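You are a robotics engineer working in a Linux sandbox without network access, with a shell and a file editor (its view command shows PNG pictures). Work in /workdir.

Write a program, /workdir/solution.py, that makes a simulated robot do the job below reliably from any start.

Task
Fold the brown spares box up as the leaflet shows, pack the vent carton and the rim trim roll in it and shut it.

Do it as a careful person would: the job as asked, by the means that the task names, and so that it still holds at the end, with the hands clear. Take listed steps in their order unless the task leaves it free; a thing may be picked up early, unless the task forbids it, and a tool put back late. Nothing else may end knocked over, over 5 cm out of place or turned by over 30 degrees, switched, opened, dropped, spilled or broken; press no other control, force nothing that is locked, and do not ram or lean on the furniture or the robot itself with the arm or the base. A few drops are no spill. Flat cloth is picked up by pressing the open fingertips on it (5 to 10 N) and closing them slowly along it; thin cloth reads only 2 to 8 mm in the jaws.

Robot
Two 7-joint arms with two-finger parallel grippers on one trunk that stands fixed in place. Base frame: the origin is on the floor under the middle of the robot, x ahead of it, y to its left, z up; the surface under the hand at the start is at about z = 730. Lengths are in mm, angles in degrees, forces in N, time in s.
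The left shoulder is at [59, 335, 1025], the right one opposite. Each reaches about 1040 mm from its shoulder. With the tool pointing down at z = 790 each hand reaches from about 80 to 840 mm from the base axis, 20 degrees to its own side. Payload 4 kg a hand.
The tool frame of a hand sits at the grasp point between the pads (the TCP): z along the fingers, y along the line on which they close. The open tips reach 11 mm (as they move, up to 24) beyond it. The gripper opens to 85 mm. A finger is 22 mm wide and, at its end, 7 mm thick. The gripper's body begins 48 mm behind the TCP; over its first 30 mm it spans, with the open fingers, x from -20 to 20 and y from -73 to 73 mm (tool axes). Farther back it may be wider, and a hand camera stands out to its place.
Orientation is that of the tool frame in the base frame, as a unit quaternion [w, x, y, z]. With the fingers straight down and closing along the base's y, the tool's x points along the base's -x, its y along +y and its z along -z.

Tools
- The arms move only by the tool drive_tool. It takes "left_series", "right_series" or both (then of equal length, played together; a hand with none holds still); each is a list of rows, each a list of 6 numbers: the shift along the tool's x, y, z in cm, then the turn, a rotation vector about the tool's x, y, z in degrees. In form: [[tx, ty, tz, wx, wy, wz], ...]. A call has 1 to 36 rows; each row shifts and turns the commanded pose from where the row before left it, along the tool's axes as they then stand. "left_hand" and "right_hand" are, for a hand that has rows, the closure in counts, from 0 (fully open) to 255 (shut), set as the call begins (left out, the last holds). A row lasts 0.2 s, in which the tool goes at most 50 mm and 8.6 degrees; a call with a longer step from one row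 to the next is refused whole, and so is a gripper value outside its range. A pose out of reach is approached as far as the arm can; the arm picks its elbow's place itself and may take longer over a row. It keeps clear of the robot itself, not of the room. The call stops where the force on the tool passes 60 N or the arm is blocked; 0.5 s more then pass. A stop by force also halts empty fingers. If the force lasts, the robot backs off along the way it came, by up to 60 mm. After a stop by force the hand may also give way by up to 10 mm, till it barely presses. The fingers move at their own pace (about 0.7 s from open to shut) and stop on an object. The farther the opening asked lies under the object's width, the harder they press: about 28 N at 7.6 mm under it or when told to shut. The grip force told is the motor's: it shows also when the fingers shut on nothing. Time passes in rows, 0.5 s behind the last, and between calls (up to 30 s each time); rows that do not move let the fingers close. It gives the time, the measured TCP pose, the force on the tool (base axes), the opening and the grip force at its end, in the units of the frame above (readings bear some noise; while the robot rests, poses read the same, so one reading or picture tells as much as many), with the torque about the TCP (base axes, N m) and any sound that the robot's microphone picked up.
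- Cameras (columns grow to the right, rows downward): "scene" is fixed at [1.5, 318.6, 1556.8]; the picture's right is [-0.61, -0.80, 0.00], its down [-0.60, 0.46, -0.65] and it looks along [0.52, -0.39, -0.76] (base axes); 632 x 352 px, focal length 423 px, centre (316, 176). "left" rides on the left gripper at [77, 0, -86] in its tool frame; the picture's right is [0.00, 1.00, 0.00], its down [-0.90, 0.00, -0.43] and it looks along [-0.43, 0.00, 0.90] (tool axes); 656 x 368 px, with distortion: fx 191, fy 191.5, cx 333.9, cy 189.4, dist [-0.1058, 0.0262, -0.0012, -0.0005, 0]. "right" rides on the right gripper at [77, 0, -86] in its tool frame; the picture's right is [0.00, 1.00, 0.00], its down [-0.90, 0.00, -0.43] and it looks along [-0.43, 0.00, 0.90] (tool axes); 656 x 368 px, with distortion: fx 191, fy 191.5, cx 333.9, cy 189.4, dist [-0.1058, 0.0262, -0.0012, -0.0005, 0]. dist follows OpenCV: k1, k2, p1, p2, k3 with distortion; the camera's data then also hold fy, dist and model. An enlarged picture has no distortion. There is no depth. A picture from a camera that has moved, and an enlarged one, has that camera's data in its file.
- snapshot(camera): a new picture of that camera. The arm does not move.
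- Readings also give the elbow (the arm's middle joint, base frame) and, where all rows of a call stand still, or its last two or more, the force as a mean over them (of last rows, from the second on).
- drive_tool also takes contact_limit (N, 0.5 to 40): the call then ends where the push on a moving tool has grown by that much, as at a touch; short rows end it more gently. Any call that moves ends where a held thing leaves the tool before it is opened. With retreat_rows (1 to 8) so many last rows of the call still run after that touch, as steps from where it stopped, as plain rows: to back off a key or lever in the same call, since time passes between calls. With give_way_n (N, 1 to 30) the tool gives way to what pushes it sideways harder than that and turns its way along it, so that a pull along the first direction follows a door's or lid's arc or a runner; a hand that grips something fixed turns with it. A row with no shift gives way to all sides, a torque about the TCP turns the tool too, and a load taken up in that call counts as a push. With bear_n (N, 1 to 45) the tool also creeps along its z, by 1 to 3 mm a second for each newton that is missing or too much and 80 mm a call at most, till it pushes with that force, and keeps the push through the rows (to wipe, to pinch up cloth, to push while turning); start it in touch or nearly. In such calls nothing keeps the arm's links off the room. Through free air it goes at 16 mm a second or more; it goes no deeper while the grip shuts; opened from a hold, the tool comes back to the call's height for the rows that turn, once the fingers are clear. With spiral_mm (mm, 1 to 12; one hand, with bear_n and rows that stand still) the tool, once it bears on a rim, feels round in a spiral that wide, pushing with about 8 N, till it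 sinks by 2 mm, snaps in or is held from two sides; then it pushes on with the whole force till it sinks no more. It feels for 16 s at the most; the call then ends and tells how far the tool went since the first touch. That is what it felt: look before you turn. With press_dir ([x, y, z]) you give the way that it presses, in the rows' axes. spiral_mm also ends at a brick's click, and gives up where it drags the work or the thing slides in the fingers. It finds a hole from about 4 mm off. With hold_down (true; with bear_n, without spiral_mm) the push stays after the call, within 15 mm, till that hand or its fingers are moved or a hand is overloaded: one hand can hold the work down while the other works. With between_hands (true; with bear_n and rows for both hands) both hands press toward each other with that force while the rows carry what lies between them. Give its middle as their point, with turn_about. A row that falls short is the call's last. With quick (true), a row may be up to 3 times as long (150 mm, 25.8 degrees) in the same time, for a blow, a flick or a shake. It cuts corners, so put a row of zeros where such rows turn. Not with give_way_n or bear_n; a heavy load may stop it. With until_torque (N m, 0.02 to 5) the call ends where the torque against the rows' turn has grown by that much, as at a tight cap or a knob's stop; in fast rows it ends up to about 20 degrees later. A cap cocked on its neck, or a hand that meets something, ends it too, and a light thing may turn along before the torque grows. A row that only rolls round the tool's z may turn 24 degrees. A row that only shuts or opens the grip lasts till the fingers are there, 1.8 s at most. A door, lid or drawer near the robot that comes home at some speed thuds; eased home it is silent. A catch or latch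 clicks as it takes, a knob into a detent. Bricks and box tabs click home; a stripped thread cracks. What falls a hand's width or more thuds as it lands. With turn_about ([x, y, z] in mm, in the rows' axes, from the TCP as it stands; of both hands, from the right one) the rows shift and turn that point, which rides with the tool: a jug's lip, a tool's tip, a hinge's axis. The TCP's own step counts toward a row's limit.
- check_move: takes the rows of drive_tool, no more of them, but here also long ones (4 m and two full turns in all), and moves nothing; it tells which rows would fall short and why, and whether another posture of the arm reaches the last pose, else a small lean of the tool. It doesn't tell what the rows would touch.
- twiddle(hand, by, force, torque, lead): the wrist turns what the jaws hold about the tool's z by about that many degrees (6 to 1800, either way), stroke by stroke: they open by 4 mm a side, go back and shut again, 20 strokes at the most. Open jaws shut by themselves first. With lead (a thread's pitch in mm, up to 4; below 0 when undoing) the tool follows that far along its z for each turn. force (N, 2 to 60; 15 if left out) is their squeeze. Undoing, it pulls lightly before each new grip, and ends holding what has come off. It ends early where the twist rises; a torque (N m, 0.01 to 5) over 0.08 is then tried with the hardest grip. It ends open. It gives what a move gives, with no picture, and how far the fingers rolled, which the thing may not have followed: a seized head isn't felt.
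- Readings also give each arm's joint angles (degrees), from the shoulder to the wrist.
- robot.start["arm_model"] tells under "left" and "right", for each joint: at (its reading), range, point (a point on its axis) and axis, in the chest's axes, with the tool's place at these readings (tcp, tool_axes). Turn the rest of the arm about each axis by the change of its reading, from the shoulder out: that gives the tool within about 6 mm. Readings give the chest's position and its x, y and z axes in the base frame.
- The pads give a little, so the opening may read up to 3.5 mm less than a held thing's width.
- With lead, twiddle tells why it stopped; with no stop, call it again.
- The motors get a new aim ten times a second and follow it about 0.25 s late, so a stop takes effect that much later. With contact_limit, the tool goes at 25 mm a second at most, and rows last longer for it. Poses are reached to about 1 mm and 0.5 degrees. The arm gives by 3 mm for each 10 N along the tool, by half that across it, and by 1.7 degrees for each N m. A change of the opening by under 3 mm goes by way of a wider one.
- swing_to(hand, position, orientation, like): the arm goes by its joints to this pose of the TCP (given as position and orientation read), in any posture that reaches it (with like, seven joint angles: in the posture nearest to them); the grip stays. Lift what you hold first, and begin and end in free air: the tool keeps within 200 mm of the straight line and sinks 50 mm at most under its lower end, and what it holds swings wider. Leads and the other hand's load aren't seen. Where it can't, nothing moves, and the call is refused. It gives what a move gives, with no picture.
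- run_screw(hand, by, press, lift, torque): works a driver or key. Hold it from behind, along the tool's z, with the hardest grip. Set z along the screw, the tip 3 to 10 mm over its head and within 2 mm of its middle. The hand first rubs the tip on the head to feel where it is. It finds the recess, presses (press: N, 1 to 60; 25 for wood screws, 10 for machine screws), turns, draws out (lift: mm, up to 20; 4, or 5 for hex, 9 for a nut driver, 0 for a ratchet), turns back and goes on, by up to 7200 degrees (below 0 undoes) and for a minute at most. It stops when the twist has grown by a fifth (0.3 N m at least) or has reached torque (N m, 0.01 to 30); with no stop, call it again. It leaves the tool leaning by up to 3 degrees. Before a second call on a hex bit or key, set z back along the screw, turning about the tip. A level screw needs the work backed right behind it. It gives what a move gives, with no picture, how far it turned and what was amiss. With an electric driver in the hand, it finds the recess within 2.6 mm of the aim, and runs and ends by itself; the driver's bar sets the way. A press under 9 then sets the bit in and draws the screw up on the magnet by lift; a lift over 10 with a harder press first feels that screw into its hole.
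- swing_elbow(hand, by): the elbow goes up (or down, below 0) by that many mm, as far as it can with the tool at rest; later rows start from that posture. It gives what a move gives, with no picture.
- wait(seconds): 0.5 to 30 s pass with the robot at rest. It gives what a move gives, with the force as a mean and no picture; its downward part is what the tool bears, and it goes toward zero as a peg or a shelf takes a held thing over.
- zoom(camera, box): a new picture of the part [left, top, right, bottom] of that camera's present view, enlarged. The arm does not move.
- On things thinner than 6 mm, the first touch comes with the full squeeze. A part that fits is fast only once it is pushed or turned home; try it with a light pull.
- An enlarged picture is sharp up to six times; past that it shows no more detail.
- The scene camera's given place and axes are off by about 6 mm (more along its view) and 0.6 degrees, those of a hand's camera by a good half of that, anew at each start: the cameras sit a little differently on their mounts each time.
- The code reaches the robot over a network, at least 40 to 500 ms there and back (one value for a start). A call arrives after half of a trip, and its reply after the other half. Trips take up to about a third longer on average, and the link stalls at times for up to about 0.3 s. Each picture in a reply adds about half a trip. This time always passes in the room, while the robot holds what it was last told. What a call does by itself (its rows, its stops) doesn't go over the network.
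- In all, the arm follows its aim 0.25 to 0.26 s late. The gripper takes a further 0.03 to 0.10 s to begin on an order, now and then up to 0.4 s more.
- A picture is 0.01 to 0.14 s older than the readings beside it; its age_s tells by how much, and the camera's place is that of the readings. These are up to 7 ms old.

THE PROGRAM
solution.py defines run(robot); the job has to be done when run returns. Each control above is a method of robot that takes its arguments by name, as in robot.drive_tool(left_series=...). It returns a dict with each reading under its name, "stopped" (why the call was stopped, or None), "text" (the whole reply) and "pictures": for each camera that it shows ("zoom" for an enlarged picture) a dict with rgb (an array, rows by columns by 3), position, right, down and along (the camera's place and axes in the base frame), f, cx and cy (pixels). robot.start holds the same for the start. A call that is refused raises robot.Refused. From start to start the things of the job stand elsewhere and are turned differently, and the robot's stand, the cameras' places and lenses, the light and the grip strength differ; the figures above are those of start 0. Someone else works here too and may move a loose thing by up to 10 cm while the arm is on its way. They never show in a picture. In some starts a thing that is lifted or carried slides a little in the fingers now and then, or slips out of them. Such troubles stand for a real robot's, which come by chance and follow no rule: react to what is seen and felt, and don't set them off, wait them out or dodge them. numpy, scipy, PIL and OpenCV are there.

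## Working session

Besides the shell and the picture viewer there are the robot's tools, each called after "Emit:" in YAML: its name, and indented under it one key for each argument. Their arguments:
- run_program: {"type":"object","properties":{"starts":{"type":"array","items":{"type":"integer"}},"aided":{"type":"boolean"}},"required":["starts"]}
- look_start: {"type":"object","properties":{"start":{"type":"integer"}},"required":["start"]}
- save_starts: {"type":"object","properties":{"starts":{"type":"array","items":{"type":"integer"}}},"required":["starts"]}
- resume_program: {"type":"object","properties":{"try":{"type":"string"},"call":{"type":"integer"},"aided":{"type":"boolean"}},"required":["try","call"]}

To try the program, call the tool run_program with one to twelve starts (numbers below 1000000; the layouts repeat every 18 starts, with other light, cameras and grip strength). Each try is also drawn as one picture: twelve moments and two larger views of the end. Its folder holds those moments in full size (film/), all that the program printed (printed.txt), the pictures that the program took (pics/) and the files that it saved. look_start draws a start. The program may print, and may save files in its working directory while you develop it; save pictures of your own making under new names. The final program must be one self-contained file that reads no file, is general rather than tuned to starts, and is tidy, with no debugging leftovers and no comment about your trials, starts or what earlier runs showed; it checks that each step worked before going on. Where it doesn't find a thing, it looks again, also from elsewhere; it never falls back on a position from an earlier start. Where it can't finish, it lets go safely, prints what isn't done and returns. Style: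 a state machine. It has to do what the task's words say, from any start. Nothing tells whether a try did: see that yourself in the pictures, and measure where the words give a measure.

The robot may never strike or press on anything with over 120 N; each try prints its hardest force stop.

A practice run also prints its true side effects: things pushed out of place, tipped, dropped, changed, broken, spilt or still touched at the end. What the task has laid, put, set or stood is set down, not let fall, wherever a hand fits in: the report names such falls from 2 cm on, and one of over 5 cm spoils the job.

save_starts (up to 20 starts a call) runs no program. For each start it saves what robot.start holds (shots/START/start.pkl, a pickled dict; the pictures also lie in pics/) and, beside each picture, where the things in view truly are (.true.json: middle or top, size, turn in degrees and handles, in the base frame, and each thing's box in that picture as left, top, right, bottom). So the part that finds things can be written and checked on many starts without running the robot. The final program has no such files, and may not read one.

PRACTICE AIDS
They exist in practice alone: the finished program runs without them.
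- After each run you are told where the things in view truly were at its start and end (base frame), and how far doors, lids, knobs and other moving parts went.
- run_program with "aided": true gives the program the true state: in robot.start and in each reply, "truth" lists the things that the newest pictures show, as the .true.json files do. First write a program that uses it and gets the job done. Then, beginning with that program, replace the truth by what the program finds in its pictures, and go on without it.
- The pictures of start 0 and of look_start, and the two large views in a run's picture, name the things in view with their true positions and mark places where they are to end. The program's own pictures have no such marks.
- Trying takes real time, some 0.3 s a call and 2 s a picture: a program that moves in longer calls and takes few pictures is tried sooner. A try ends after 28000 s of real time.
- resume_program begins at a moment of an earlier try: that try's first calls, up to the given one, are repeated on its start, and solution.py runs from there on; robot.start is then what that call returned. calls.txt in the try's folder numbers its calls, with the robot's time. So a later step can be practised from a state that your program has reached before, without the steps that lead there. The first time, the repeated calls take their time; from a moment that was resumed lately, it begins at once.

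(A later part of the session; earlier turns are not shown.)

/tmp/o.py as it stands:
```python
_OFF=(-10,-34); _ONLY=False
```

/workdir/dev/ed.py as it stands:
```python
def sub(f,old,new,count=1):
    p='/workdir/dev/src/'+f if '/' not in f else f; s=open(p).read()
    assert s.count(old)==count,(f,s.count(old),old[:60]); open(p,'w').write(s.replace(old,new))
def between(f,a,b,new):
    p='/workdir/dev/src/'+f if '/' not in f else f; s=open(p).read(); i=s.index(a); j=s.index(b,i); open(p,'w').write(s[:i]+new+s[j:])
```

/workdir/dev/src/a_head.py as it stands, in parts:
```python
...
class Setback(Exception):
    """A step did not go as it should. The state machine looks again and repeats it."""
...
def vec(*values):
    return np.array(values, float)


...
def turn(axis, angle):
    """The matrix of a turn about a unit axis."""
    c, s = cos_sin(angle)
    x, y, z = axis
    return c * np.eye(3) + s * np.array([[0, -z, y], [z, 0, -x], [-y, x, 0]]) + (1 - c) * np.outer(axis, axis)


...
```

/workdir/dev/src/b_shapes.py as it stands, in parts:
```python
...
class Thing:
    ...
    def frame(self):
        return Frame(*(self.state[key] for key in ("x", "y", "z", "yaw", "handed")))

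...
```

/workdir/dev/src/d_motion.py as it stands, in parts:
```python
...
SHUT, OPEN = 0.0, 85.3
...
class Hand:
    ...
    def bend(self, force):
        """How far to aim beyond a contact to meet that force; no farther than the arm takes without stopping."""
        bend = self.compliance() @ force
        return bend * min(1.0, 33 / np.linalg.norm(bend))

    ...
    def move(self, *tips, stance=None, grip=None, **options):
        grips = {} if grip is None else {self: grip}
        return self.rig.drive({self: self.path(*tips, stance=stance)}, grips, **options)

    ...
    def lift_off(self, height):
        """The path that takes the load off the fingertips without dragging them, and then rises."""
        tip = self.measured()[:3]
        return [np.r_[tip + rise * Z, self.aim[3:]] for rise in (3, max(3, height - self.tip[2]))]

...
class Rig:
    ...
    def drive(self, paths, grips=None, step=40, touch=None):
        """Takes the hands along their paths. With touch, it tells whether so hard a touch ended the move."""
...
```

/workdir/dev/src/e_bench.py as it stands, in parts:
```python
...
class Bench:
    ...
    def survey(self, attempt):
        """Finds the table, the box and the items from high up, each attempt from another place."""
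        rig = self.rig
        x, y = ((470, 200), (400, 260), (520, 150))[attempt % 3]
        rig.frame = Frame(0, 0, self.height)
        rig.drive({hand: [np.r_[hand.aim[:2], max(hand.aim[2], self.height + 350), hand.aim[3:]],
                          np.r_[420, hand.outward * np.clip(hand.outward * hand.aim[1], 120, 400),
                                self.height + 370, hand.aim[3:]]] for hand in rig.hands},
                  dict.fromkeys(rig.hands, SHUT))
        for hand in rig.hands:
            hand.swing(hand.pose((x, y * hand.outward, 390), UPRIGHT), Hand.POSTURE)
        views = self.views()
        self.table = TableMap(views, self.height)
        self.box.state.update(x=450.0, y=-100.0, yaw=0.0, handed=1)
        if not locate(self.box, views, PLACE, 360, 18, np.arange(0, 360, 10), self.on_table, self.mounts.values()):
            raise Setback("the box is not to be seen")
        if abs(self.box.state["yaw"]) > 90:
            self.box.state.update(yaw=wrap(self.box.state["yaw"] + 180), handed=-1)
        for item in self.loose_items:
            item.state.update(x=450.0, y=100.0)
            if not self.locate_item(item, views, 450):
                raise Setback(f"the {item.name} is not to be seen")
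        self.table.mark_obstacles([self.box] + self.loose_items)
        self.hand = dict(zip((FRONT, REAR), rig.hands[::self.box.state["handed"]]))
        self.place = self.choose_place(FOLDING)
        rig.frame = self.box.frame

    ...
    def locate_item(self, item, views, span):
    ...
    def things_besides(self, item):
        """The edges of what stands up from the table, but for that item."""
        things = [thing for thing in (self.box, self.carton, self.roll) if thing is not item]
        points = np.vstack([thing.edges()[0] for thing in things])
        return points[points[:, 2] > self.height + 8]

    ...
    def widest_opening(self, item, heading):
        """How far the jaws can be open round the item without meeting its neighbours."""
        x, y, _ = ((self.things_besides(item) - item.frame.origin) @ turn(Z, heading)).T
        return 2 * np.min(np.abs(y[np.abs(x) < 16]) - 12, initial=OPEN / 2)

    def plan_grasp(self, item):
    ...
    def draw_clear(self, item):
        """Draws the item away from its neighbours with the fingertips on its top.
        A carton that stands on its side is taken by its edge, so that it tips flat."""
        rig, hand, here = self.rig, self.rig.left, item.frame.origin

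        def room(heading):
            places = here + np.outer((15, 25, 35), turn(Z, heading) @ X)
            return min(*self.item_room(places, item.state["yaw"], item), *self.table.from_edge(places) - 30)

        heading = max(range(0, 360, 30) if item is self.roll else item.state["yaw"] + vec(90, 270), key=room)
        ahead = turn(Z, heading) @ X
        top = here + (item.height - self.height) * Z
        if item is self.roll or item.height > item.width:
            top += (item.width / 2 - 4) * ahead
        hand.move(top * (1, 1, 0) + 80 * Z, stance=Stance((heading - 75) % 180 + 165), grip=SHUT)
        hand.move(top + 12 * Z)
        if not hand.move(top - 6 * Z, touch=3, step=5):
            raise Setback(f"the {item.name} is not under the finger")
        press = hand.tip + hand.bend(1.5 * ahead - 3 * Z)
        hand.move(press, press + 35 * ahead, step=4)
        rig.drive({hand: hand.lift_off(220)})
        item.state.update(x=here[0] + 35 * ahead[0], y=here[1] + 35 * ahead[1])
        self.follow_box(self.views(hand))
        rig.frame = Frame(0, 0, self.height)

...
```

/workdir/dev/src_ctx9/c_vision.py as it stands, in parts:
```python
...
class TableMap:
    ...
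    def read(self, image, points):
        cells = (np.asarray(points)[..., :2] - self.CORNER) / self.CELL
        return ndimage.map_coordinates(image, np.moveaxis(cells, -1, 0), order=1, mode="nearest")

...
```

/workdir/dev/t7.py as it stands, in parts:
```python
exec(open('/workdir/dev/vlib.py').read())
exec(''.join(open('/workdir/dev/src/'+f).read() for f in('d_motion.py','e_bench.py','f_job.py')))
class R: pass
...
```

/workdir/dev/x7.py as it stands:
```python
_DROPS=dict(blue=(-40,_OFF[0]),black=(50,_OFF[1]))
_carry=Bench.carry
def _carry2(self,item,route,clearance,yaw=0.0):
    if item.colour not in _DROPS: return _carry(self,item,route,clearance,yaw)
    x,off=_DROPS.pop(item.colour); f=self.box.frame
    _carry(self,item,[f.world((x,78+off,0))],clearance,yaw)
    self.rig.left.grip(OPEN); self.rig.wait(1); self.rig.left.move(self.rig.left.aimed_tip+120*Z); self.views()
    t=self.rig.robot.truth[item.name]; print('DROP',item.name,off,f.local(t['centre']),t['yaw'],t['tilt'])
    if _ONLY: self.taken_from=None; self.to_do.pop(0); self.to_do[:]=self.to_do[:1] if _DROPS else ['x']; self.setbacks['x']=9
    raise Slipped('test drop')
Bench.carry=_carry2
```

```bash
cd /workdir; cat dev/drop.sh; cat dev/dl.sh; cat dev/shim.py; cat dev/mk.py; ls runs | tail -12; bash dev/dl.sh 070 | head -80
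```

```text
mk () 
{ 
    echo "_OFF=($1,$2); _ONLY=$3" > /tmp/o.py;
    python3 dev/mk.py resume=runs/064_start61/state_107.pkl add=/tmp/o.py add=dev/x7.py
}
d=$(ls -d /workdir/runs/$1* | tail -1)
awk '/test drop/{f=1} /shut the lid \|/{f=0} f' $d/log.txt | grep -e ITEM -e draw_clear -e pick_up -e '!!' -e Error -e "${2:-XXX}" | sed -E 's/ +/ /g; s/\[ /[/g; s/ e\[[^]]*\]//g; s/ t=[0-9/]+//; s/ (NS|FS|NFE|FFE|NBE|FBE|FW|WT|IW|NW|FWg|FL|BW|LID|fs|ns|ffe|fbe|nfe|nbe|fw|wt|iw|nw|f|l|bw)=-?[0-9]+\??//g; s/\.0,/,/g' | cut -c1-130 | head -${N:-45}


# ======================= development shim (not part of the final program) =======================
import time as _time, pickle as _pickle
np.set_printoptions(precision=1,suppress=True,linewidth=200)
_T0=_time.time(); _LOG=open('log.txt','w')
def log(*a):
    _LOG.write(' '.join(str(x) for x in a)+'\n'); _LOG.flush()
_SH={'right side':'NS','left side':'FS','right front ear':'NFE','left front ear':'FFE','right back ear':'NBE','left back ear':'FBE','front wall':'FW','wall top':'WT','inner wall':'IW','back wall':'BW','lid':'LID','right lid wing':'NW','left lid wing':'FWg','lid flap':'FL'}
class Spy:
    def __init__(s,robot):
        s.r=robot; s.start=robot.start; s.Refused=robot.Refused; s.n=0; s.truth={}; s.fresh=set(); s.t=0; s.note(robot.start); s.rig=None
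    def note(s,r):
        s.t=r.get('time_s',s.t)
        if r.get('truth'):
            s.fresh=set()
            for t in r['truth']: s.truth[t['name']]=t; s.fresh.add(t['name'])
    def angles(s):
        return ' '.join(f"{v}={s.truth['brown spares box '+k]['now']:.0f}{'' if 'brown spares box '+k in s.fresh else '?'}" for k,v in _SH.items() if 'brown spares box '+k in s.truth and abs(s.truth['brown spares box '+k]['now'])>0.5)
    def box(s):
        b=s.truth.get('brown spares box')
        return f"box {b['centre']} {b['yaw']} {b['tilt']}" if b else ''
    def __getattr__(s,name):
        def f(**kw):
            r=getattr(s.r,name)(**kw); s.n+=1; s.note(r)
            e=r.get('right_elbow')
            if e is not None and e[2]<1160 and e[1]<-560: log('   ELBOW',s.n,np.array(e))
            for l in r['text'].split('\n'):
                if 'left_position' in r and not l.startswith(('time_s','left_','right_','chest','stops so')) and 'joints allow' not in l and l.strip(): log('   TEXT',l[:250])
            return r
        return f
def _state(job):
    s=job.box.state
    return f"est ({s['x']:.1f},{s['y']:.1f},{s['z']:.1f}) {s['yaw']:.1f} "+' '.join(f"{''.join(w[0] for w in k.split())}={v:.0f}" for k,v in s.items() if k not in('x','y','z','yaw','handed','base') and abs(v)>.5)+(' ONLID' if s['base']=='lid' else '')
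def _save(job,spy,tag):
    d=dict(mounts={h.side:m for h,m in job.mounts.items()},box=job.box.state,carton=job.carton.state,roll=job.roll.state,loose=[i.colour for i in job.loose_items],hinges=job.loose_hinges,height=job.height,table=job.table.__dict__ if job.table else None,place=job.place.__dict__ if job.place else None,to_do=job.to_do,model={k:_START[0][k] for k in('arm_model','chest axes','chest position')},sounds=job.rig.sounds,shapes=job.shapes,creased=job.inner_wall_creased)
    _pickle.dump(d,open(f'state_{spy.n}.pkl','wb'))
_START=[]; _RESUME=None; _STOP=None; _VERBOSE=True
def _dev(robot):
    spy=Spy(robot)
    if _RESUME:
        import zlib,base64; d=_pickle.loads(zlib.decompress(base64.b64decode(_RESUME)))
        spy.start=dict(spy.wait(seconds=0.5),**d['model'])
    _START.append(spy.start); job=Job(spy); rig=job.rig
    if _RESUME:
        for h in rig.hands: job.mounts[h][:]=d['mounts'][h.side]
        job.box.state.update(d['box']); job.carton.state.update(d['carton']); job.roll.state.update(d['roll']); job.loose_items=[i for i in job.loose_items if i.colour in d['loose']]
        job.loose_hinges=d['hinges']; job.height=d['height']; job.table=TableMap.__new__(TableMap); job.table.__dict__.update(d['table']); job.place=Frame(0,0,0); job.place.__dict__.update(d['place'])
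        job.to_do=[t for t in job.steps if t in d['to_do']]; job.hand=dict(zip((FRONT,REAR),rig.hands[::job.box.state['handed']])); rig.frame=job.box.frame; rig.sounds=d['sounds']; job.shapes=d.get('shapes',[]); job.inner_wall_creased=d.get('creased',False)
        job.let_go(); job.setbacks[job.to_do[0]]=globals().get('_RETRY',0)
    def head(): return f"[{spy.n}] t={spy.t:.0f}/{_time.time()-_T0:.0f}"
    enter=job.enter
    def enter2(state):
        log('==',head(),state,'|',spy.angles(),spy.box(),'|',_state(job))
        if state in job.steps and job.table: _save(job,spy,state)
        if state==_STOP: return 'end'
        try: return enter(state)
        except Setback as e: log('!! SETBACK',head(),type(e).__name__,e); raise
    job.enter=enter2
    drive=rig.drive
    def drive2(paths,grips=None,step=40,touch=None):
        import sys; f=sys._getframe(1)
        while f.f_code.co_name in('move','sink','grip','slide'): f=f.f_back
        try: return drive(paths,grips,step,touch)
        finally: log('  ',head(),f.f_code.co_name,*(f"{h.side[0]} {h.tip} e{(h.measured()-h.aim)[:3]@rig.frame.axes} F{h.force} w{h.opening}" for h in paths),spy.angles())
    rig.drive=drive2
    g=globals(); loc=g['locate']; ft=g['fit']; last=[0]
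    def fit2(*a,**k): last[0]=ft(*a,**k); return last[0]
    g['fit']=fit2
    fb=job.follow_box
    def fb2(views):
        try: return fb(views)
        finally: log('  ',head(),f'LOOK q={last[0]:.2f}',_state(job),'|',spy.box(),spy.angles() if job.shapes else '')
    job.follow_box=fb2
    li=job.locate_item
    def li2(item,*a,**k):
        r=li(item,*a,**k); t=spy.truth.get('vent carton' if item is job.carton else 'rim trim roll',{})
        log('  ',head(),'ITEM',item.colour,f'{r:.2f} h{item.height:.0f}',item.frame.origin,round(item.state['yaw']),t.get('centre'),t.get('yaw'),t.get('tilt')); return r
    job.locate_item=li2
    cp=job.choose_place
    def cp2(*a):
        r=cp(*a); log('   PLACE',r.origin,r.handed); return r
    job.choose_place=cp2
    try: job.run()
    except Exception:
        import traceback; log(traceback.format_exc()); raise
    log('== END',head(),job.to_do,spy.angles(),spy.box(),'|',_state(job))
run=_dev
"""mk.py [final] [resume=STATEFILE] [stop=STATE]"""
import sys,glob,zlib,base64
s=''.join(open(f).read() for f in sorted(glob.glob('/workdir/dev/src/*.py')))
if 'final' not in sys.argv:
    s+=open('/workdir/dev/shim.py').read()
    for a in sys.argv[1:]:
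        k,_,v=a.partition('=')
        if k=='resume': s+='_RESUME=%r\n'%base64.b64encode(zlib.compress(open(v,'rb').read())).decode()
        if k=='stop': s+='_STOP=%r\n'%v
        if k=='add': s+=open(v).read()
open('/workdir/solution.py','w').write(s); compile(s,'solution.py','exec'); print(len(s.split('\n')),'lines',len(s),'bytes')
064_start61
065_start59
065_start60
065_start63
065_start71
065_start74
065_start80
066_start60
067_start60
068_start61
069_start61
070_start61
!! SETBACK [35] Slipped test drop
 [45] ITEM blue 0.00 h28 [510.3 184.6 729.8] 72 [432, -79, 747.0] 1.0 180
 [45] ITEM black 0.60 h20 [605.3 170.4 729.8] 0 [609, 172, 740.0] -107.0 0
 [46] pick_up r [472.3 -371.1 259.9] F[0.1 -0.7 0.5] w0.0
 [48] ITEM black 0.93 h20 [608.5 173.3 729.8] 0 [609, 172, 740.0] -107.0 0
 [50] ITEM black 0.94 h20 [608.3 173.3 729.8] 0 [609, 172, 740.0] -107.0 0
 [51] pick_up l [608.6 174.3 46. ] F[-0.6 0. 0.5] w85.0
 [52] pick_up l [609.5 173.6 1.1] F[0. -0.6 -0.3] w85.0
 [53] pick_up l [609.1 173.3 1.9] F[0.7 -1.7 2.6] w55.6
!! SETBACK [60] Slipped test drop
 [70] ITEM blue 0.00 h28 [510.3 184.6 729.8] 72 [432, -79, 747.0] 1.0 180
 [70] ITEM black 0.00 h20 [608.3 173.3 729.8] 0 [520, -48, 743.0] -103.0 0
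 [71] pick_up r [471.6 -371.7 262.6] F[0.8 -0.3 -0.7] w0.0
 [73] ITEM blue 0.00 h28 [510.3 184.6 729.8] 72 [432, -79, 747.0] 1.0 180
 [75] ITEM blue 0.79 h48 [429.5 -77.4 729.8] -178 [432, -79, 747.0] 1.0 180
 [77] ITEM blue 1.00 h28 [432. -78.8 729.8] -178 [432, -79, 747.0] 1.0 180
 [79] ITEM blue 1.00 h28 [433.6 -78.6 729.8] -178 [432, -79, 747.0] 1.0 180
 [80] pick_up l [432.5 -77.6 46.8] F[1.2 0. -0.3] w85.4
 [81] pick_up l [434.3 -78.9 2.2] F[-0.7 -0.3 -0.2] w85.4
 [82] pick_up l [434.1 -78.9 2.4] F[0.2 -0.9 1.4] w47.2
 [91] ITEM blue 1.00 h28 [437.6 -93.7 732.8] 2 [438, -94, 747.0] 1.0 180
 [91] ITEM blue 1.00 h28 [437.6 -93.7 732.8] 2 [438, -94, 747.0] 1.0 180
 [96] ITEM black 0.00 h20 [608.3 173.3 729.8] 0 [520, -48, 743.0] -103.0 0
 [97] pick_up r [472. -373.2 260.9] F[0.4 0. 0.4] w0.0
 [99] ITEM black 0.00 h20 [608.3 173.3 729.8] 0 [520, -48, 743.0] -103.0 0
 [101] ITEM black 0.00 h20 [608.3 173.3 729.8] 0 [520, -48, 743.0] -103.0 0
 [103] ITEM black 0.00 h20 [608.3 173.3 729.8] 0 [520, -48, 743.0] -103.0 0
 [105] ITEM black 0.00 h20 [608.3 173.3 729.8] 0 [520, -48, 743.0] -103.0 0
 [107] ITEM black 0.85 h20 [519.1 -46.6 729.8] 0 [520, -48, 743.0] -103.0 0
 [109] ITEM black 0.89 h20 [521. -46.4 729.8] 0 [520, -48, 743.0] -103.0 0
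 [111] ITEM black 0.87 h20 [518.9 -46.1 729.8] 0 [520, -48, 743.0] -103.0 0
 [112] pick_up l [519.9 -45.7 47.7] F[0.6 -0.6 -0.3] w72.5
 [113] pick_up l [520.4 -45.7 32. ] F[0.4 0.5 0.9] w72.5
 [116] ITEM black 0.93 h20 [520.6 -46.5 729.8] 0 [520, -48, 743.0] -103.0 0
 [118] ITEM black 0.83 h20 [518.8 -45.8 729.8] 0 [520, -48, 743.0] -103.0 0
 [119] draw_clear l [517.6 -70.8 78.8] F[0.2 0.6 0.1] w0.2
 [120] draw_clear l [517.5 -70.6 30.9] F[0.1 -0.4 0. ] w0.2
 [121] draw_clear l [517.6 -70.2 23. ] F[-0.1 0.3 0.7] w0.2
 [122] draw_clear l [516.8 -106.9 21.2] F[0. 0.4 0.3] w0.2
 [123] draw_clear l [517.2 -107.1 221.1] F[0.6 0.4 -0.7] w0.2
 [126] ITEM black 0.97 h20 [520.9 -45.8 729.8] 0 [520, -47, 743.0] -103.0 0
 [128] ITEM black 0.76 h20 [520.1 -46.3 729.8] 0 [520, -47, 743.0] -103.0 0
 [130] ITEM black 0.88 h20 [519.3 -45.2 729.8] 0 [520, -47, 743.0] -103.0 0
 [131] draw_clear l [519.4 -69.6 79. ] F[-0.1 -1.1 0.7] w0.0
 [132] draw_clear l [518.1 -68.8 31.5] F[-0.6 -0.1 -0.2] w0.0
```

```bash
cd /workdir; ls runs/070*/ runs/070*/pics | head -80
```

```text
runs/070_start61/:
calls.txt
film
film.png
log.txt
pics
printed.txt
solution.py
state_152.pkl
state_203.pkl
state_225.pkl
state_40.pkl
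state_5.pkl
state_65.pkl
state_91.pkl

runs/070_start61/pics:
342_left.json
342_left.png
343_right.json
343_right.png
352_left.json
352_left.png
353_right.json
353_right.png
356_left.json
356_left.png
358_left.json
358_left.png
367_left.json
367_left.png
368_right.json
368_right.png
378_left.json
378_left.png
379_right.json
379_right.png
382_left.json
382_left.png
384_left.json
384_left.png
393_left.json
393_left.png
394_right.json
394_right.png
404_left.json
404_left.png
405_right.json
405_right.png
408_left.json
408_left.png
410_left.json
410_left.png
412_left.json
412_left.png
414_left.json
414_left.png
420_left.json
420_left.png
421_right.json
421_right.png
427_left.json
427_left.png
431_left.json
431_left.png
432_right.json
432_right.png
435_left.json
435_left.png
437_left.json
437_left.png
439_left.json
439_left.png
441_left.json
441_left.png
443_left.json
443_left.png
445_left.json
445_left.png
447_left.json
```

View /workdir/runs/070_start61/pics/449_left.png

```text
The path /workdir/runs/070_start61/pics/449_left.png does not exist. Please provide a valid path.
```

```bash
cd /workdir; ls runs/070*/pics/*.png | tail -22; cat dev/x7.py
```

```text
runs/070_start61/pics/516_left.png
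runs/070_start61/pics/518_left.png
runs/070_start61/pics/520_left.png
runs/070_start61/pics/526_left.png
runs/070_start61/pics/528_left.png
runs/070_start61/pics/530_left.png
runs/070_start61/pics/532_left.png
runs/070_start61/pics/538_left.png
runs/070_start61/pics/547_left.png
runs/070_start61/pics/548_right.png
runs/070_start61/pics/551_left.png
runs/070_start61/pics/553_left.png
runs/070_start61/pics/559_left.png
runs/070_start61/pics/560_right.png
runs/070_start61/pics/565_left.png
runs/070_start61/pics/569_left.png
runs/070_start61/pics/570_right.png
runs/070_start61/pics/577_right.png
runs/070_start61/pics/594_left.png
runs/070_start61/pics/595_right.png
runs/070_start61/pics/600_left.png
runs/070_start61/pics/601_right.png
_DROPS=dict(blue=(-40,_OFF[0]),black=(50,_OFF[1]))
_carry=Bench.carry
def _carry2(self,item,route,clearance,yaw=0.0):
    if item.colour not in _DROPS: return _carry(self,item,route,clearance,yaw)
    x,off=_DROPS.pop(item.colour); f=self.box.frame
    _carry(self,item,[f.world((x,78+off,0))],clearance,yaw)
    self.rig.left.grip(OPEN); self.rig.wait(1); self.rig.left.move(self.rig.left.aimed_tip+120*Z); self.views()
    t=self.rig.robot.truth[item.name]; print('DROP',item.name,off,f.local(t['centre']),t['yaw'],t['tilt'])
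    if _ONLY: self.taken_from=None; self.to_do.pop(0); self.to_do[:]=self.to_do[:1] if _DROPS else ['x']; self.setbacks['x']=9
    raise Slipped('test drop')
Bench.carry=_carry2
```

View /workdir/runs/070_start61/pics/518_left.png

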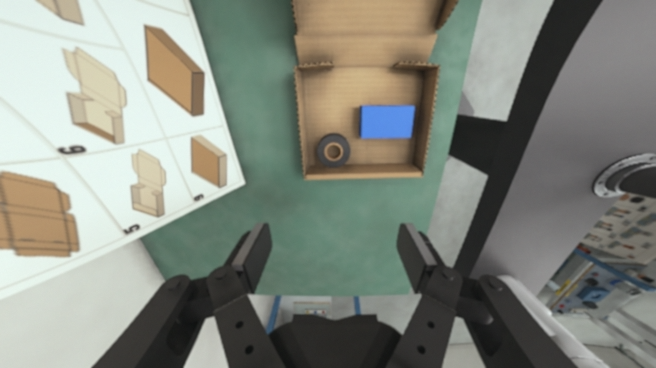

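```bash
cd /workdir; for f in runs/0[4-6]*/log.txt; do if grep -q "SETBACK.*Slipped" $f && ! grep -q "test drop" $f; then echo "#### $f"; grep -B4 -A12 "SETBACK.*Slipped" $f | grep -e carry -e pick_up -e SETBACK -e ITEM -e set_down | sed -E 's/ +/ /g; s/\[ /[/g; s/ (NS|FS|NFE|FFE|NBE|FBE|FW|WT|IW|NW|FWg|FL|BW|LID)=-?[0-9]+\??//g' | cut -c1-170 | head -12; fi; done
```

```text
#### runs/040_start0/log.txt
!! SETBACK [204] t=360/625 Slipped stopped in row 3 (left hand): the held thing left the tool; the commanded pose is now the measured one
 [211] t=371/643 ITEM blue True q=0.89 [481.9 134.8 729.7] 142 [483.0, 134.0, 744.0] -38.0 0
 [211] t=371/643 ITEM black True q=0.86 [362.5 74.5 729.7] 0 [363.0, 76.0, 740.0] 39.0 0
!! SETBACK [237] t=418/720 Slipped stopped in row 3 (left hand): the held thing left the tool; the commanded pose is now the measured one
 [244] t=428/733 ITEM blue True q=0.90 [481.8 134.7 729.7] 142 [483.0, 134.0, 744.0] -38.0 0
 [244] t=428/733 ITEM black True q=0.84 [362.5 74.4 729.7] 0 [363.0, 76.0, 740.0] 39.0 0
!! SETBACK [269] t=471/788 Slipped stopped in row 2 (left hand): the held thing left the tool; the commanded pose is now the measured one
 [276] t=481/802 ITEM blue True q=0.90 [481.6 134.7 729.7] 142 [483.0, 134.0, 744.0] -38.0 0
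 [276] t=481/802 ITEM black True q=0.84 [362.4 74.7 729.7] 0 [363.0, 76.0, 740.0] 39.0 0
#### runs/040_start4/log.txt
!! SETBACK [217] t=419/679 Slipped stopped in row 4 (left hand): the held thing left the tool; the commanded pose is now the measured one
!! SETBACK [218] t=420/682 Slipped stopped in row 4 (left hand): the held thing left the tool; the commanded pose is now the measured one
 [225] t=430/697 ITEM blue True q=0.84 [382.9 249.9 729.6] 99 [385.0, 251.0, 744.0] 99.0 0
 [225] t=430/697 ITEM black True q=0.88 [592.1 232. 729.6] 0 [594.0, 234.0, 740.0] 11.0 0
!! SETBACK [251] t=477/755 Slipped stopped in row 3 (left hand): the held thing left the tool; the commanded pose is now the measured one
!! SETBACK [252] t=478/757 Slipped stopped in row 4 (left hand): the held thing left the tool; the commanded pose is now the measured one
#### runs/056_start22/log.txt
 [284] t=504/875 pick_up l [383.6 251.2 1.6] e[-0.1 0.3 -0.4] F[0.2 -0.6 1.4] w47.2
 [285] t=505/877 carry l [383. 250.9 61.4] e[-0.6 0. -0.6] F[0.3 -0.3 -0.6] w47.2
 [286] t=508/882 carry l [414.4 51.3 61.8] e[0. 0. 0.] F[0. -0.5 1. ] w36.1
!! SETBACK [286] t=508/882 Slipped stopped in row 13 (left hand): the held thing left the tool; the commanded pose is now the measured one
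 [296] t=518/896 ITEM blue 0.6258992805755396 q=0.63 [403.1 126. 729.7] -128 [405.0, 126.0, 744.0] 52.0 0
 [296] t=518/896 ITEM black 0.9324324324324325 q=0.93 [593.8 233.5 729.7] 0 [594.0, 234.0, 740.0] 11.0 0
 [297] t=520/898 pick_up r [460. -301.1 260. ] e[0.2 -1.1 0. ] F[-0.6 -0.2 0. ] w0.0
#### runs/056_start30/log.txt
 [305] t=594/999 pick_up l [480.1 241.7 2.1] e[1.4 -0.1 0.1] F[0.6 0.2 -0.1] w55.0
 [306] t=596/1002 carry l [478.6 241.1 60.9] e[-0.2 -0.7 -1.1] F[0.1 0.5 -0.4] w55.0
 [307] t=598/1006 carry l [516.2 120.8 63.4] e[0. 0. 0.] F[-0.7 -3.5 1.8] w44.8
!! SETBACK [307] t=598/1006 Slipped stopped in row 7 (left hand): the held thing left the tool; the commanded pose is now the measured one
 [317] t=608/1021 ITEM black 0.9027777777777778 q=0.90 [483.2 221.6 729.8] 0 [483.0, 224.0, 740.0] 167.0 0
 [318] t=610/1023 pick_up r [527.3 -362.4 261.1] e[-1.8 1. 1.1] F[-0.1 0.1 -0.2] w0.0
#### runs/058_start57/log.txt
!! SETBACK [280] t=465/596 Slipped stopped in row 3 (left hand): the held thing left the tool; the commanded pose is now the measured one
 [290] t=480/619 ITEM blue 0.8943661971830986 q=0.89 [326.2 307.4 729.8] 6 [328.0, 305.0, 744.0] -175.0 0
 [290] t=480/619 ITEM black 0.8088235294117647 q=0.81 [539.7 291.1 729.8] 0 [539.0, 290.0, 740.0] -134.0 0
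!! SETBACK [307] t=518/663 Slipped stopped in row 4 (left hand): the held thing left the tool; the commanded pose is now the measured one
 [317] t=533/680 ITEM blue 0.9375 q=0.94 [326.3 307.6 729.8] 6 [328.0, 305.0, 744.0] -175.0 0
 [317] t=533/680 ITEM black 0.8382352941176471 q=0.84 [539.2 291.1 729.8] 0 [539.0, 290.0, 740.0] -134.0 0
!! SETBACK [334] t=572/722 Slipped stopped in row 7 (left hand): the held thing left the tool; the commanded pose is now the measured one
!! SETBACK [344] t=589/749 Setback the box is not to be seen
#### runs/062_start66/log.txt
 [280] t=499/1052 pick_up l [403.4 155.4 2.5] e[0.8 0. 0.5] F[-0.2 0.1 1.2] w47.5
 [281] t=500/1054 carry l [403.6 155.6 62.3] e[0.9 0.2 0.3] F[0.4 0.1 -0.5] w36.0
 [282] t=501/1056 carry l [404. 154.3 62.2] e[0. 0. 0.] F[0.4 -1.6 0.8] w36.0
!! SETBACK [282] t=501/1056 Slipped stopped in row 1 (left hand): the held thing left the tool; the commanded pose is now the measured one
 [292] t=510/1078 ITEM blue 0.9847328244274809 q=0.98 [403.2 156.4 729.8] 8 [403.0, 156.0, 744.0] 8.0 0
 [292] t=510/1078 ITEM black 0.8095238095238095 q=0.81 [478.9 244.3 729.8] 0 [479.0, 242.0, 740.0] 171.0 0
 [293] t=512/1080 pick_up r [542. -364. 260.6] e[-0.7 -1. 0.6] F[0.1 -0.2 0.7] w0.1
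#### runs/062_start75/log.txt
 [299] t=590/1246 pick_up l [332.5 299.8 2.2] e[-0.9 -0.4 0.2] F[0.2 0.4 1.3] w47.6
 [300] t=591/1249 carry l [332.8 300. 61.1] e[-0.6 -0.2 -0.9] F[0.2 -0.7 -1.2] w47.6
 [301] t=594/1254 carry l [361.9 58.8 62.7] e[0. 0. 0.] F[-0.8 -0.4 0.5] w37.0
!! SETBACK [301] t=594/1254 Slipped stopped in row 11 (left hand): the held thing left the tool; the commanded pose is now the measured one
 [311] t=606/1278 ITEM blue 0.6197183098591549 q=0.62 [350. 157.5 729.8] 4 [350.0, 155.0, 744.0] -177.0 0
 [311] t=606/1278 ITEM black 0.8115942028985508 q=0.81 [453.3 285.8 729.8] 0 [453.0, 286.0, 740.0] -134.0 0
 [312] t=609/1282 pick_up r [394.6 -299.8 260. ] e[-1.1 0.2 0. ] F[0.2 -0.7 0.4] w0.0
```

```bash
cd /workdir; cat > /tmp/e.py <<'EOF'
exec(open('/workdir/dev/ed.py').read())
sub('e_bench.py','''        for item in self.loose_items:
            self.locate_item(item, views, 128)

    def check_place''','''        for item in self.loose_items:
            self.locate_item(item, views, 320 if self.slipped else 128)

    def check_place''')
sub('e_bench.py','''        """How far the jaws can be open round the item without meeting its neighbours."""
        x, y, _ = ((self.things_besides(item) - item.frame.origin) @ turn(Z, heading)).T
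        return 2 * np.min(np.abs(y[np.abs(x) < 16]) - 12, initial=OPEN / 2)
''','''        """How far the jaws can be open round the item without meeting its neighbours; the fingers thicken upward."""
        x, y, z = ((self.things_besides(item) - item.frame.origin) @ turn(Z, heading)).T
        return 2 * np.min((np.abs(y) - np.interp(z, (20, 48), (11, 20)))[np.abs(x) < 16], initial=OPEN / 2)
''')
between('e_bench.py','''        heading = max(range(0, 360, 30) if item is self.roll else item.state["yaw"] + vec(90, 270), key=room)''','''        rig.drive({hand: hand.lift_off(220)})
        item.state.update(x=here[0] + 35''','''        ahead = turn(Z, max(range(0, 360, 30) if item is self.roll else item.state["yaw"] + vec(90, 270), key=room)) @ X
        top = here + (item.height - self.height) * Z
        if item.height > item.width:
            top += (item.width / 2 - 6) * ahead
        hand.move(top * (1, 1, 0) + 80 * Z, grip=30 if item is self.roll else SHUT)
        hand.move(top + 12 * Z)
        if not hand.move(top - 8 * Z, touch=3, step=5):
            raise Setback(f"the {item.name} is not under the fingers")
        press = hand.tip + hand.bend(2 * ahead - 7 * Z)
        hand.move(press, press + 35 * ahead, step=4)
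''')
EOF
cat dev/ed.py; python3 /tmp/e.py; sed -n '/def draw_clear/,/def carry/p' dev/src/e_bench.py; . dev/drop.sh; mk 10 -34 False
```

```text
def sub(f,old,new,count=1):
    p='/workdir/dev/src/'+f if '/' not in f else f; s=open(p).read()
    assert s.count(old)==count,(f,s.count(old),old[:60]); open(p,'w').write(s.replace(old,new))
def between(f,a,b,new):
    p='/workdir/dev/src/'+f if '/' not in f else f; s=open(p).read(); i=s.index(a); j=s.index(b,i); open(p,'w').write(s[:i]+new+s[j:])
    def draw_clear(self, item):
        """Draws the item away from its neighbours with the fingertips on its top.
        A carton that stands on its side is taken by its edge, so that it tips flat."""
        rig, hand, here = self.rig, self.rig.left, item.frame.origin

        def room(heading):
            places = here + np.outer((15, 25, 35), turn(Z, heading) @ X)
            return min(*self.item_room(places, item.state["yaw"], item), *self.table.from_edge(places) - 30)

        ahead = turn(Z, max(range(0, 360, 30) if item is self.roll else item.state["yaw"] + vec(90, 270), key=room)) @ X
        top = here + (item.height - self.height) * Z
        if item.height > item.width:
            top += (item.width / 2 - 6) * ahead
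        hand.move(top * (1, 1, 0) + 80 * Z, grip=30 if item is self.roll else SHUT)
        hand.move(top + 12 * Z)
        if not hand.move(top - 8 * Z, touch=3, step=5):
            raise Setback(f"the {item.name} is not under the fingers")
        press = hand.tip + hand.bend(2 * ahead - 7 * Z)
        hand.move(press, press + 35 * ahead, step=4)
        rig.drive({hand: hand.lift_off(220)})
        item.state.update(x=here[0] + 35 * ahead[0], y=here[1] + 35 * ahead[1])
        self.follow_box(self.views(hand))
        rig.frame = Frame(0, 0, self.height)

    def carry(self, item, route, clearance, yaw=0.0):
1846 lines 458777 bytes
```

Emit:
resume_program:
  try: "064_start61"
  call: 289
  aided: true

```text
start 61: the program ran to its end; ended at 814 s after 238 calls; force stops 0; side effects: trim roll was dropped, not set down; rim trim roll was let fall 6 cm into its place; picture: runs/071_start61/film.png
truly, at the start (base frame, mm): brown spares box middle [531.0, -73.0, 731.0], turned -168.0 degrees; vent carton middle [512.0, 183.0, 744.0], turned 72.0 degrees; brown spares box inside top [531.0, -75.0, 733.0], turned -168.0 degrees; rim trim roll middle [609.0, 172.0, 740.0], turned -107.0 degrees; brown spares box inner wall middle [500.0, 79.0, 731.0], turned to 0.0 degrees (shut 90.0, open 0.0); brown spares box back wall middle [552.0, -175.0, 731.0], turned to -0.0 degrees (shut 90.0, open 0.0); brown spares box wall top middle [505.0, 54.0, 731.0], turned to -0.0 degrees (shut 90.0, open 0.0); brown spares box right back ear middle [436.0, -199.0, 731.0], turned to 0.0 degrees (shut 90.0, open 0.0); brown spares box lid middle [572.0, -272.0, 731.0], turned to 0.0 degrees (shut 90.0, open 0.0); brown spares box right lid wing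 middle [466.0, -297.0, 731.0], turned to 0.0 degrees (shut 90.0, open 0.0); brown spares box front wall middle [510.0, 29.0, 731.0], turned to -0.0 degrees (shut 90.0, open 0.0); brown spares box right side middle [414.0, -97.0, 731.0], turned to 0.0 degrees (shut 90.0, open 0.0); brown spares box left front ear middle [626.0, 55.0, 731.0], turned to -0.0 degrees (shut 90.0, open 0.0); brown spares box left back ear middle [669.0, -151.0, 731.0], turned to 0.0 degrees (shut 90.0, open 0.0); brown spares box right front ear middle [393.0, 7.0, 731.0], turned to -0.0 degrees (shut 90.0, open 0.0); brown spares box left lid wing middle [680.0, -253.0, 731.0], turned to 0.0 degrees (shut 90.0, open 0.0)
truly, at the end (base frame, mm): brown spares box middle [468.0, -266.0, 731.0], turned 176.0 degrees; vent carton middle [436.0, -267.0, 747.0], turned -4.0 degrees; brown spares box inside top [468.0, -267.0, 733.0], turned 176.0 degrees; rim trim roll middle [519.0, -227.0, 743.0], turned -109.0 degrees; brown spares box lid flap middle [452.0, -506.0, 867.0], turned to 53.1 degrees (shut 90.0, open 0.0); brown spares box wall top middle [473.0, -187.0, 776.0], turned to 94.2 degrees (shut 90.0, open 0.0); brown spares box left front ear middle [541.0, -192.0, 754.0], turned to 89.6 degrees (shut 90.0, open 0.0); brown spares box inner wall middle [473.0, -191.0, 754.0], turned to 84.9 degrees (shut 90.0, open 0.0); brown spares box front wall middle [473.0, -184.0, 754.0], turned to 89.4 degrees (shut 90.0, open 0.0); brown spares box left side middle [564.0, -272.0, 754.0], turned to 89.7 degrees (shut 90.0, open 0.0); brown spares box left lid wing middle [545.0, -443.0, 819.0], turned to 98.4 degrees (shut 90.0, open 0.0); brown spares box lid middle [456.0, -445.0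, 804.0], turned to -0.7 degrees (shut 90.0, open 0.0); brown spares box right lid wing middle [367.0, -431.0, 819.0], turned to 97.9 degrees (shut 90.0, open 0.0); brown spares box left back ear middle [534.0, -350.0, 754.0], turned to 85.5 degrees (shut 90.0, open 0.0); brown spares box right side middle [371.0, -259.0, 754.0], turned to 89.7 degrees (shut 90.0, open 0.0); brown spares box back wall middle [461.0, -365.0, 745.0], turned to 36.8 degrees (shut 90.0, open 0.0)
truly, parts that move: brown spares box inner wall turns from 90 (shut) to 0 (open) degrees: 0 at the start, 0 to 84.9 on the way, 84.9 at the end; brown spares box back wall turns from 90 (shut) to 0 (open) degrees: -0 at the start, -0 to 36.8 on the way, 36.8 at the end; brown spares box wall top turns from 90 (shut) to 0 (open) degrees: -0 at the start, -0 to 94.3 on the way, 94.2 at the end; brown spares box right back ear turns from 90 (shut) to 0 (open) degrees: 0 at the start, 0 to 85.7 on the way, 85.7 at the end; brown spares box lid turns from 90 (shut) to 0 (open) degrees: 0 at the start, -0.8 to 0 on the way, -0.7 at the end; brown spares box right lid wing turns from 90 (shut) to 0 (open) degrees: 0 at the start, 0 to 98 on the way, 97.9 at the end; brown spares box front wall turns from 90 (shut) to 0 (open) degrees: -0 at the start, -0 to 89.4 on the way, 89.4 at the end; brown spares box right side turns from 90 (shut) to 0 (open) degrees: 0 at the start, 0 to 89.7 on the way, 89.7 at the end
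DROP vent carton 10 [-40.9 100.3  24.2] 2.0 90
pack the vent carton: test drop
DROP rim trim roll -34 [48.6 43.8 13.2] -103.0 0
pack the rim trim roll: test drop
pack the rim trim roll: the rim trim roll is not between the fingers
pack the rim trim roll: the left hand fell short of its aim
pack the rim trim roll: the left hand fell short of its aim
pack the rim trim roll: the left hand fell short of its aim
Not done: pack the rim trim roll, shut the lid
```

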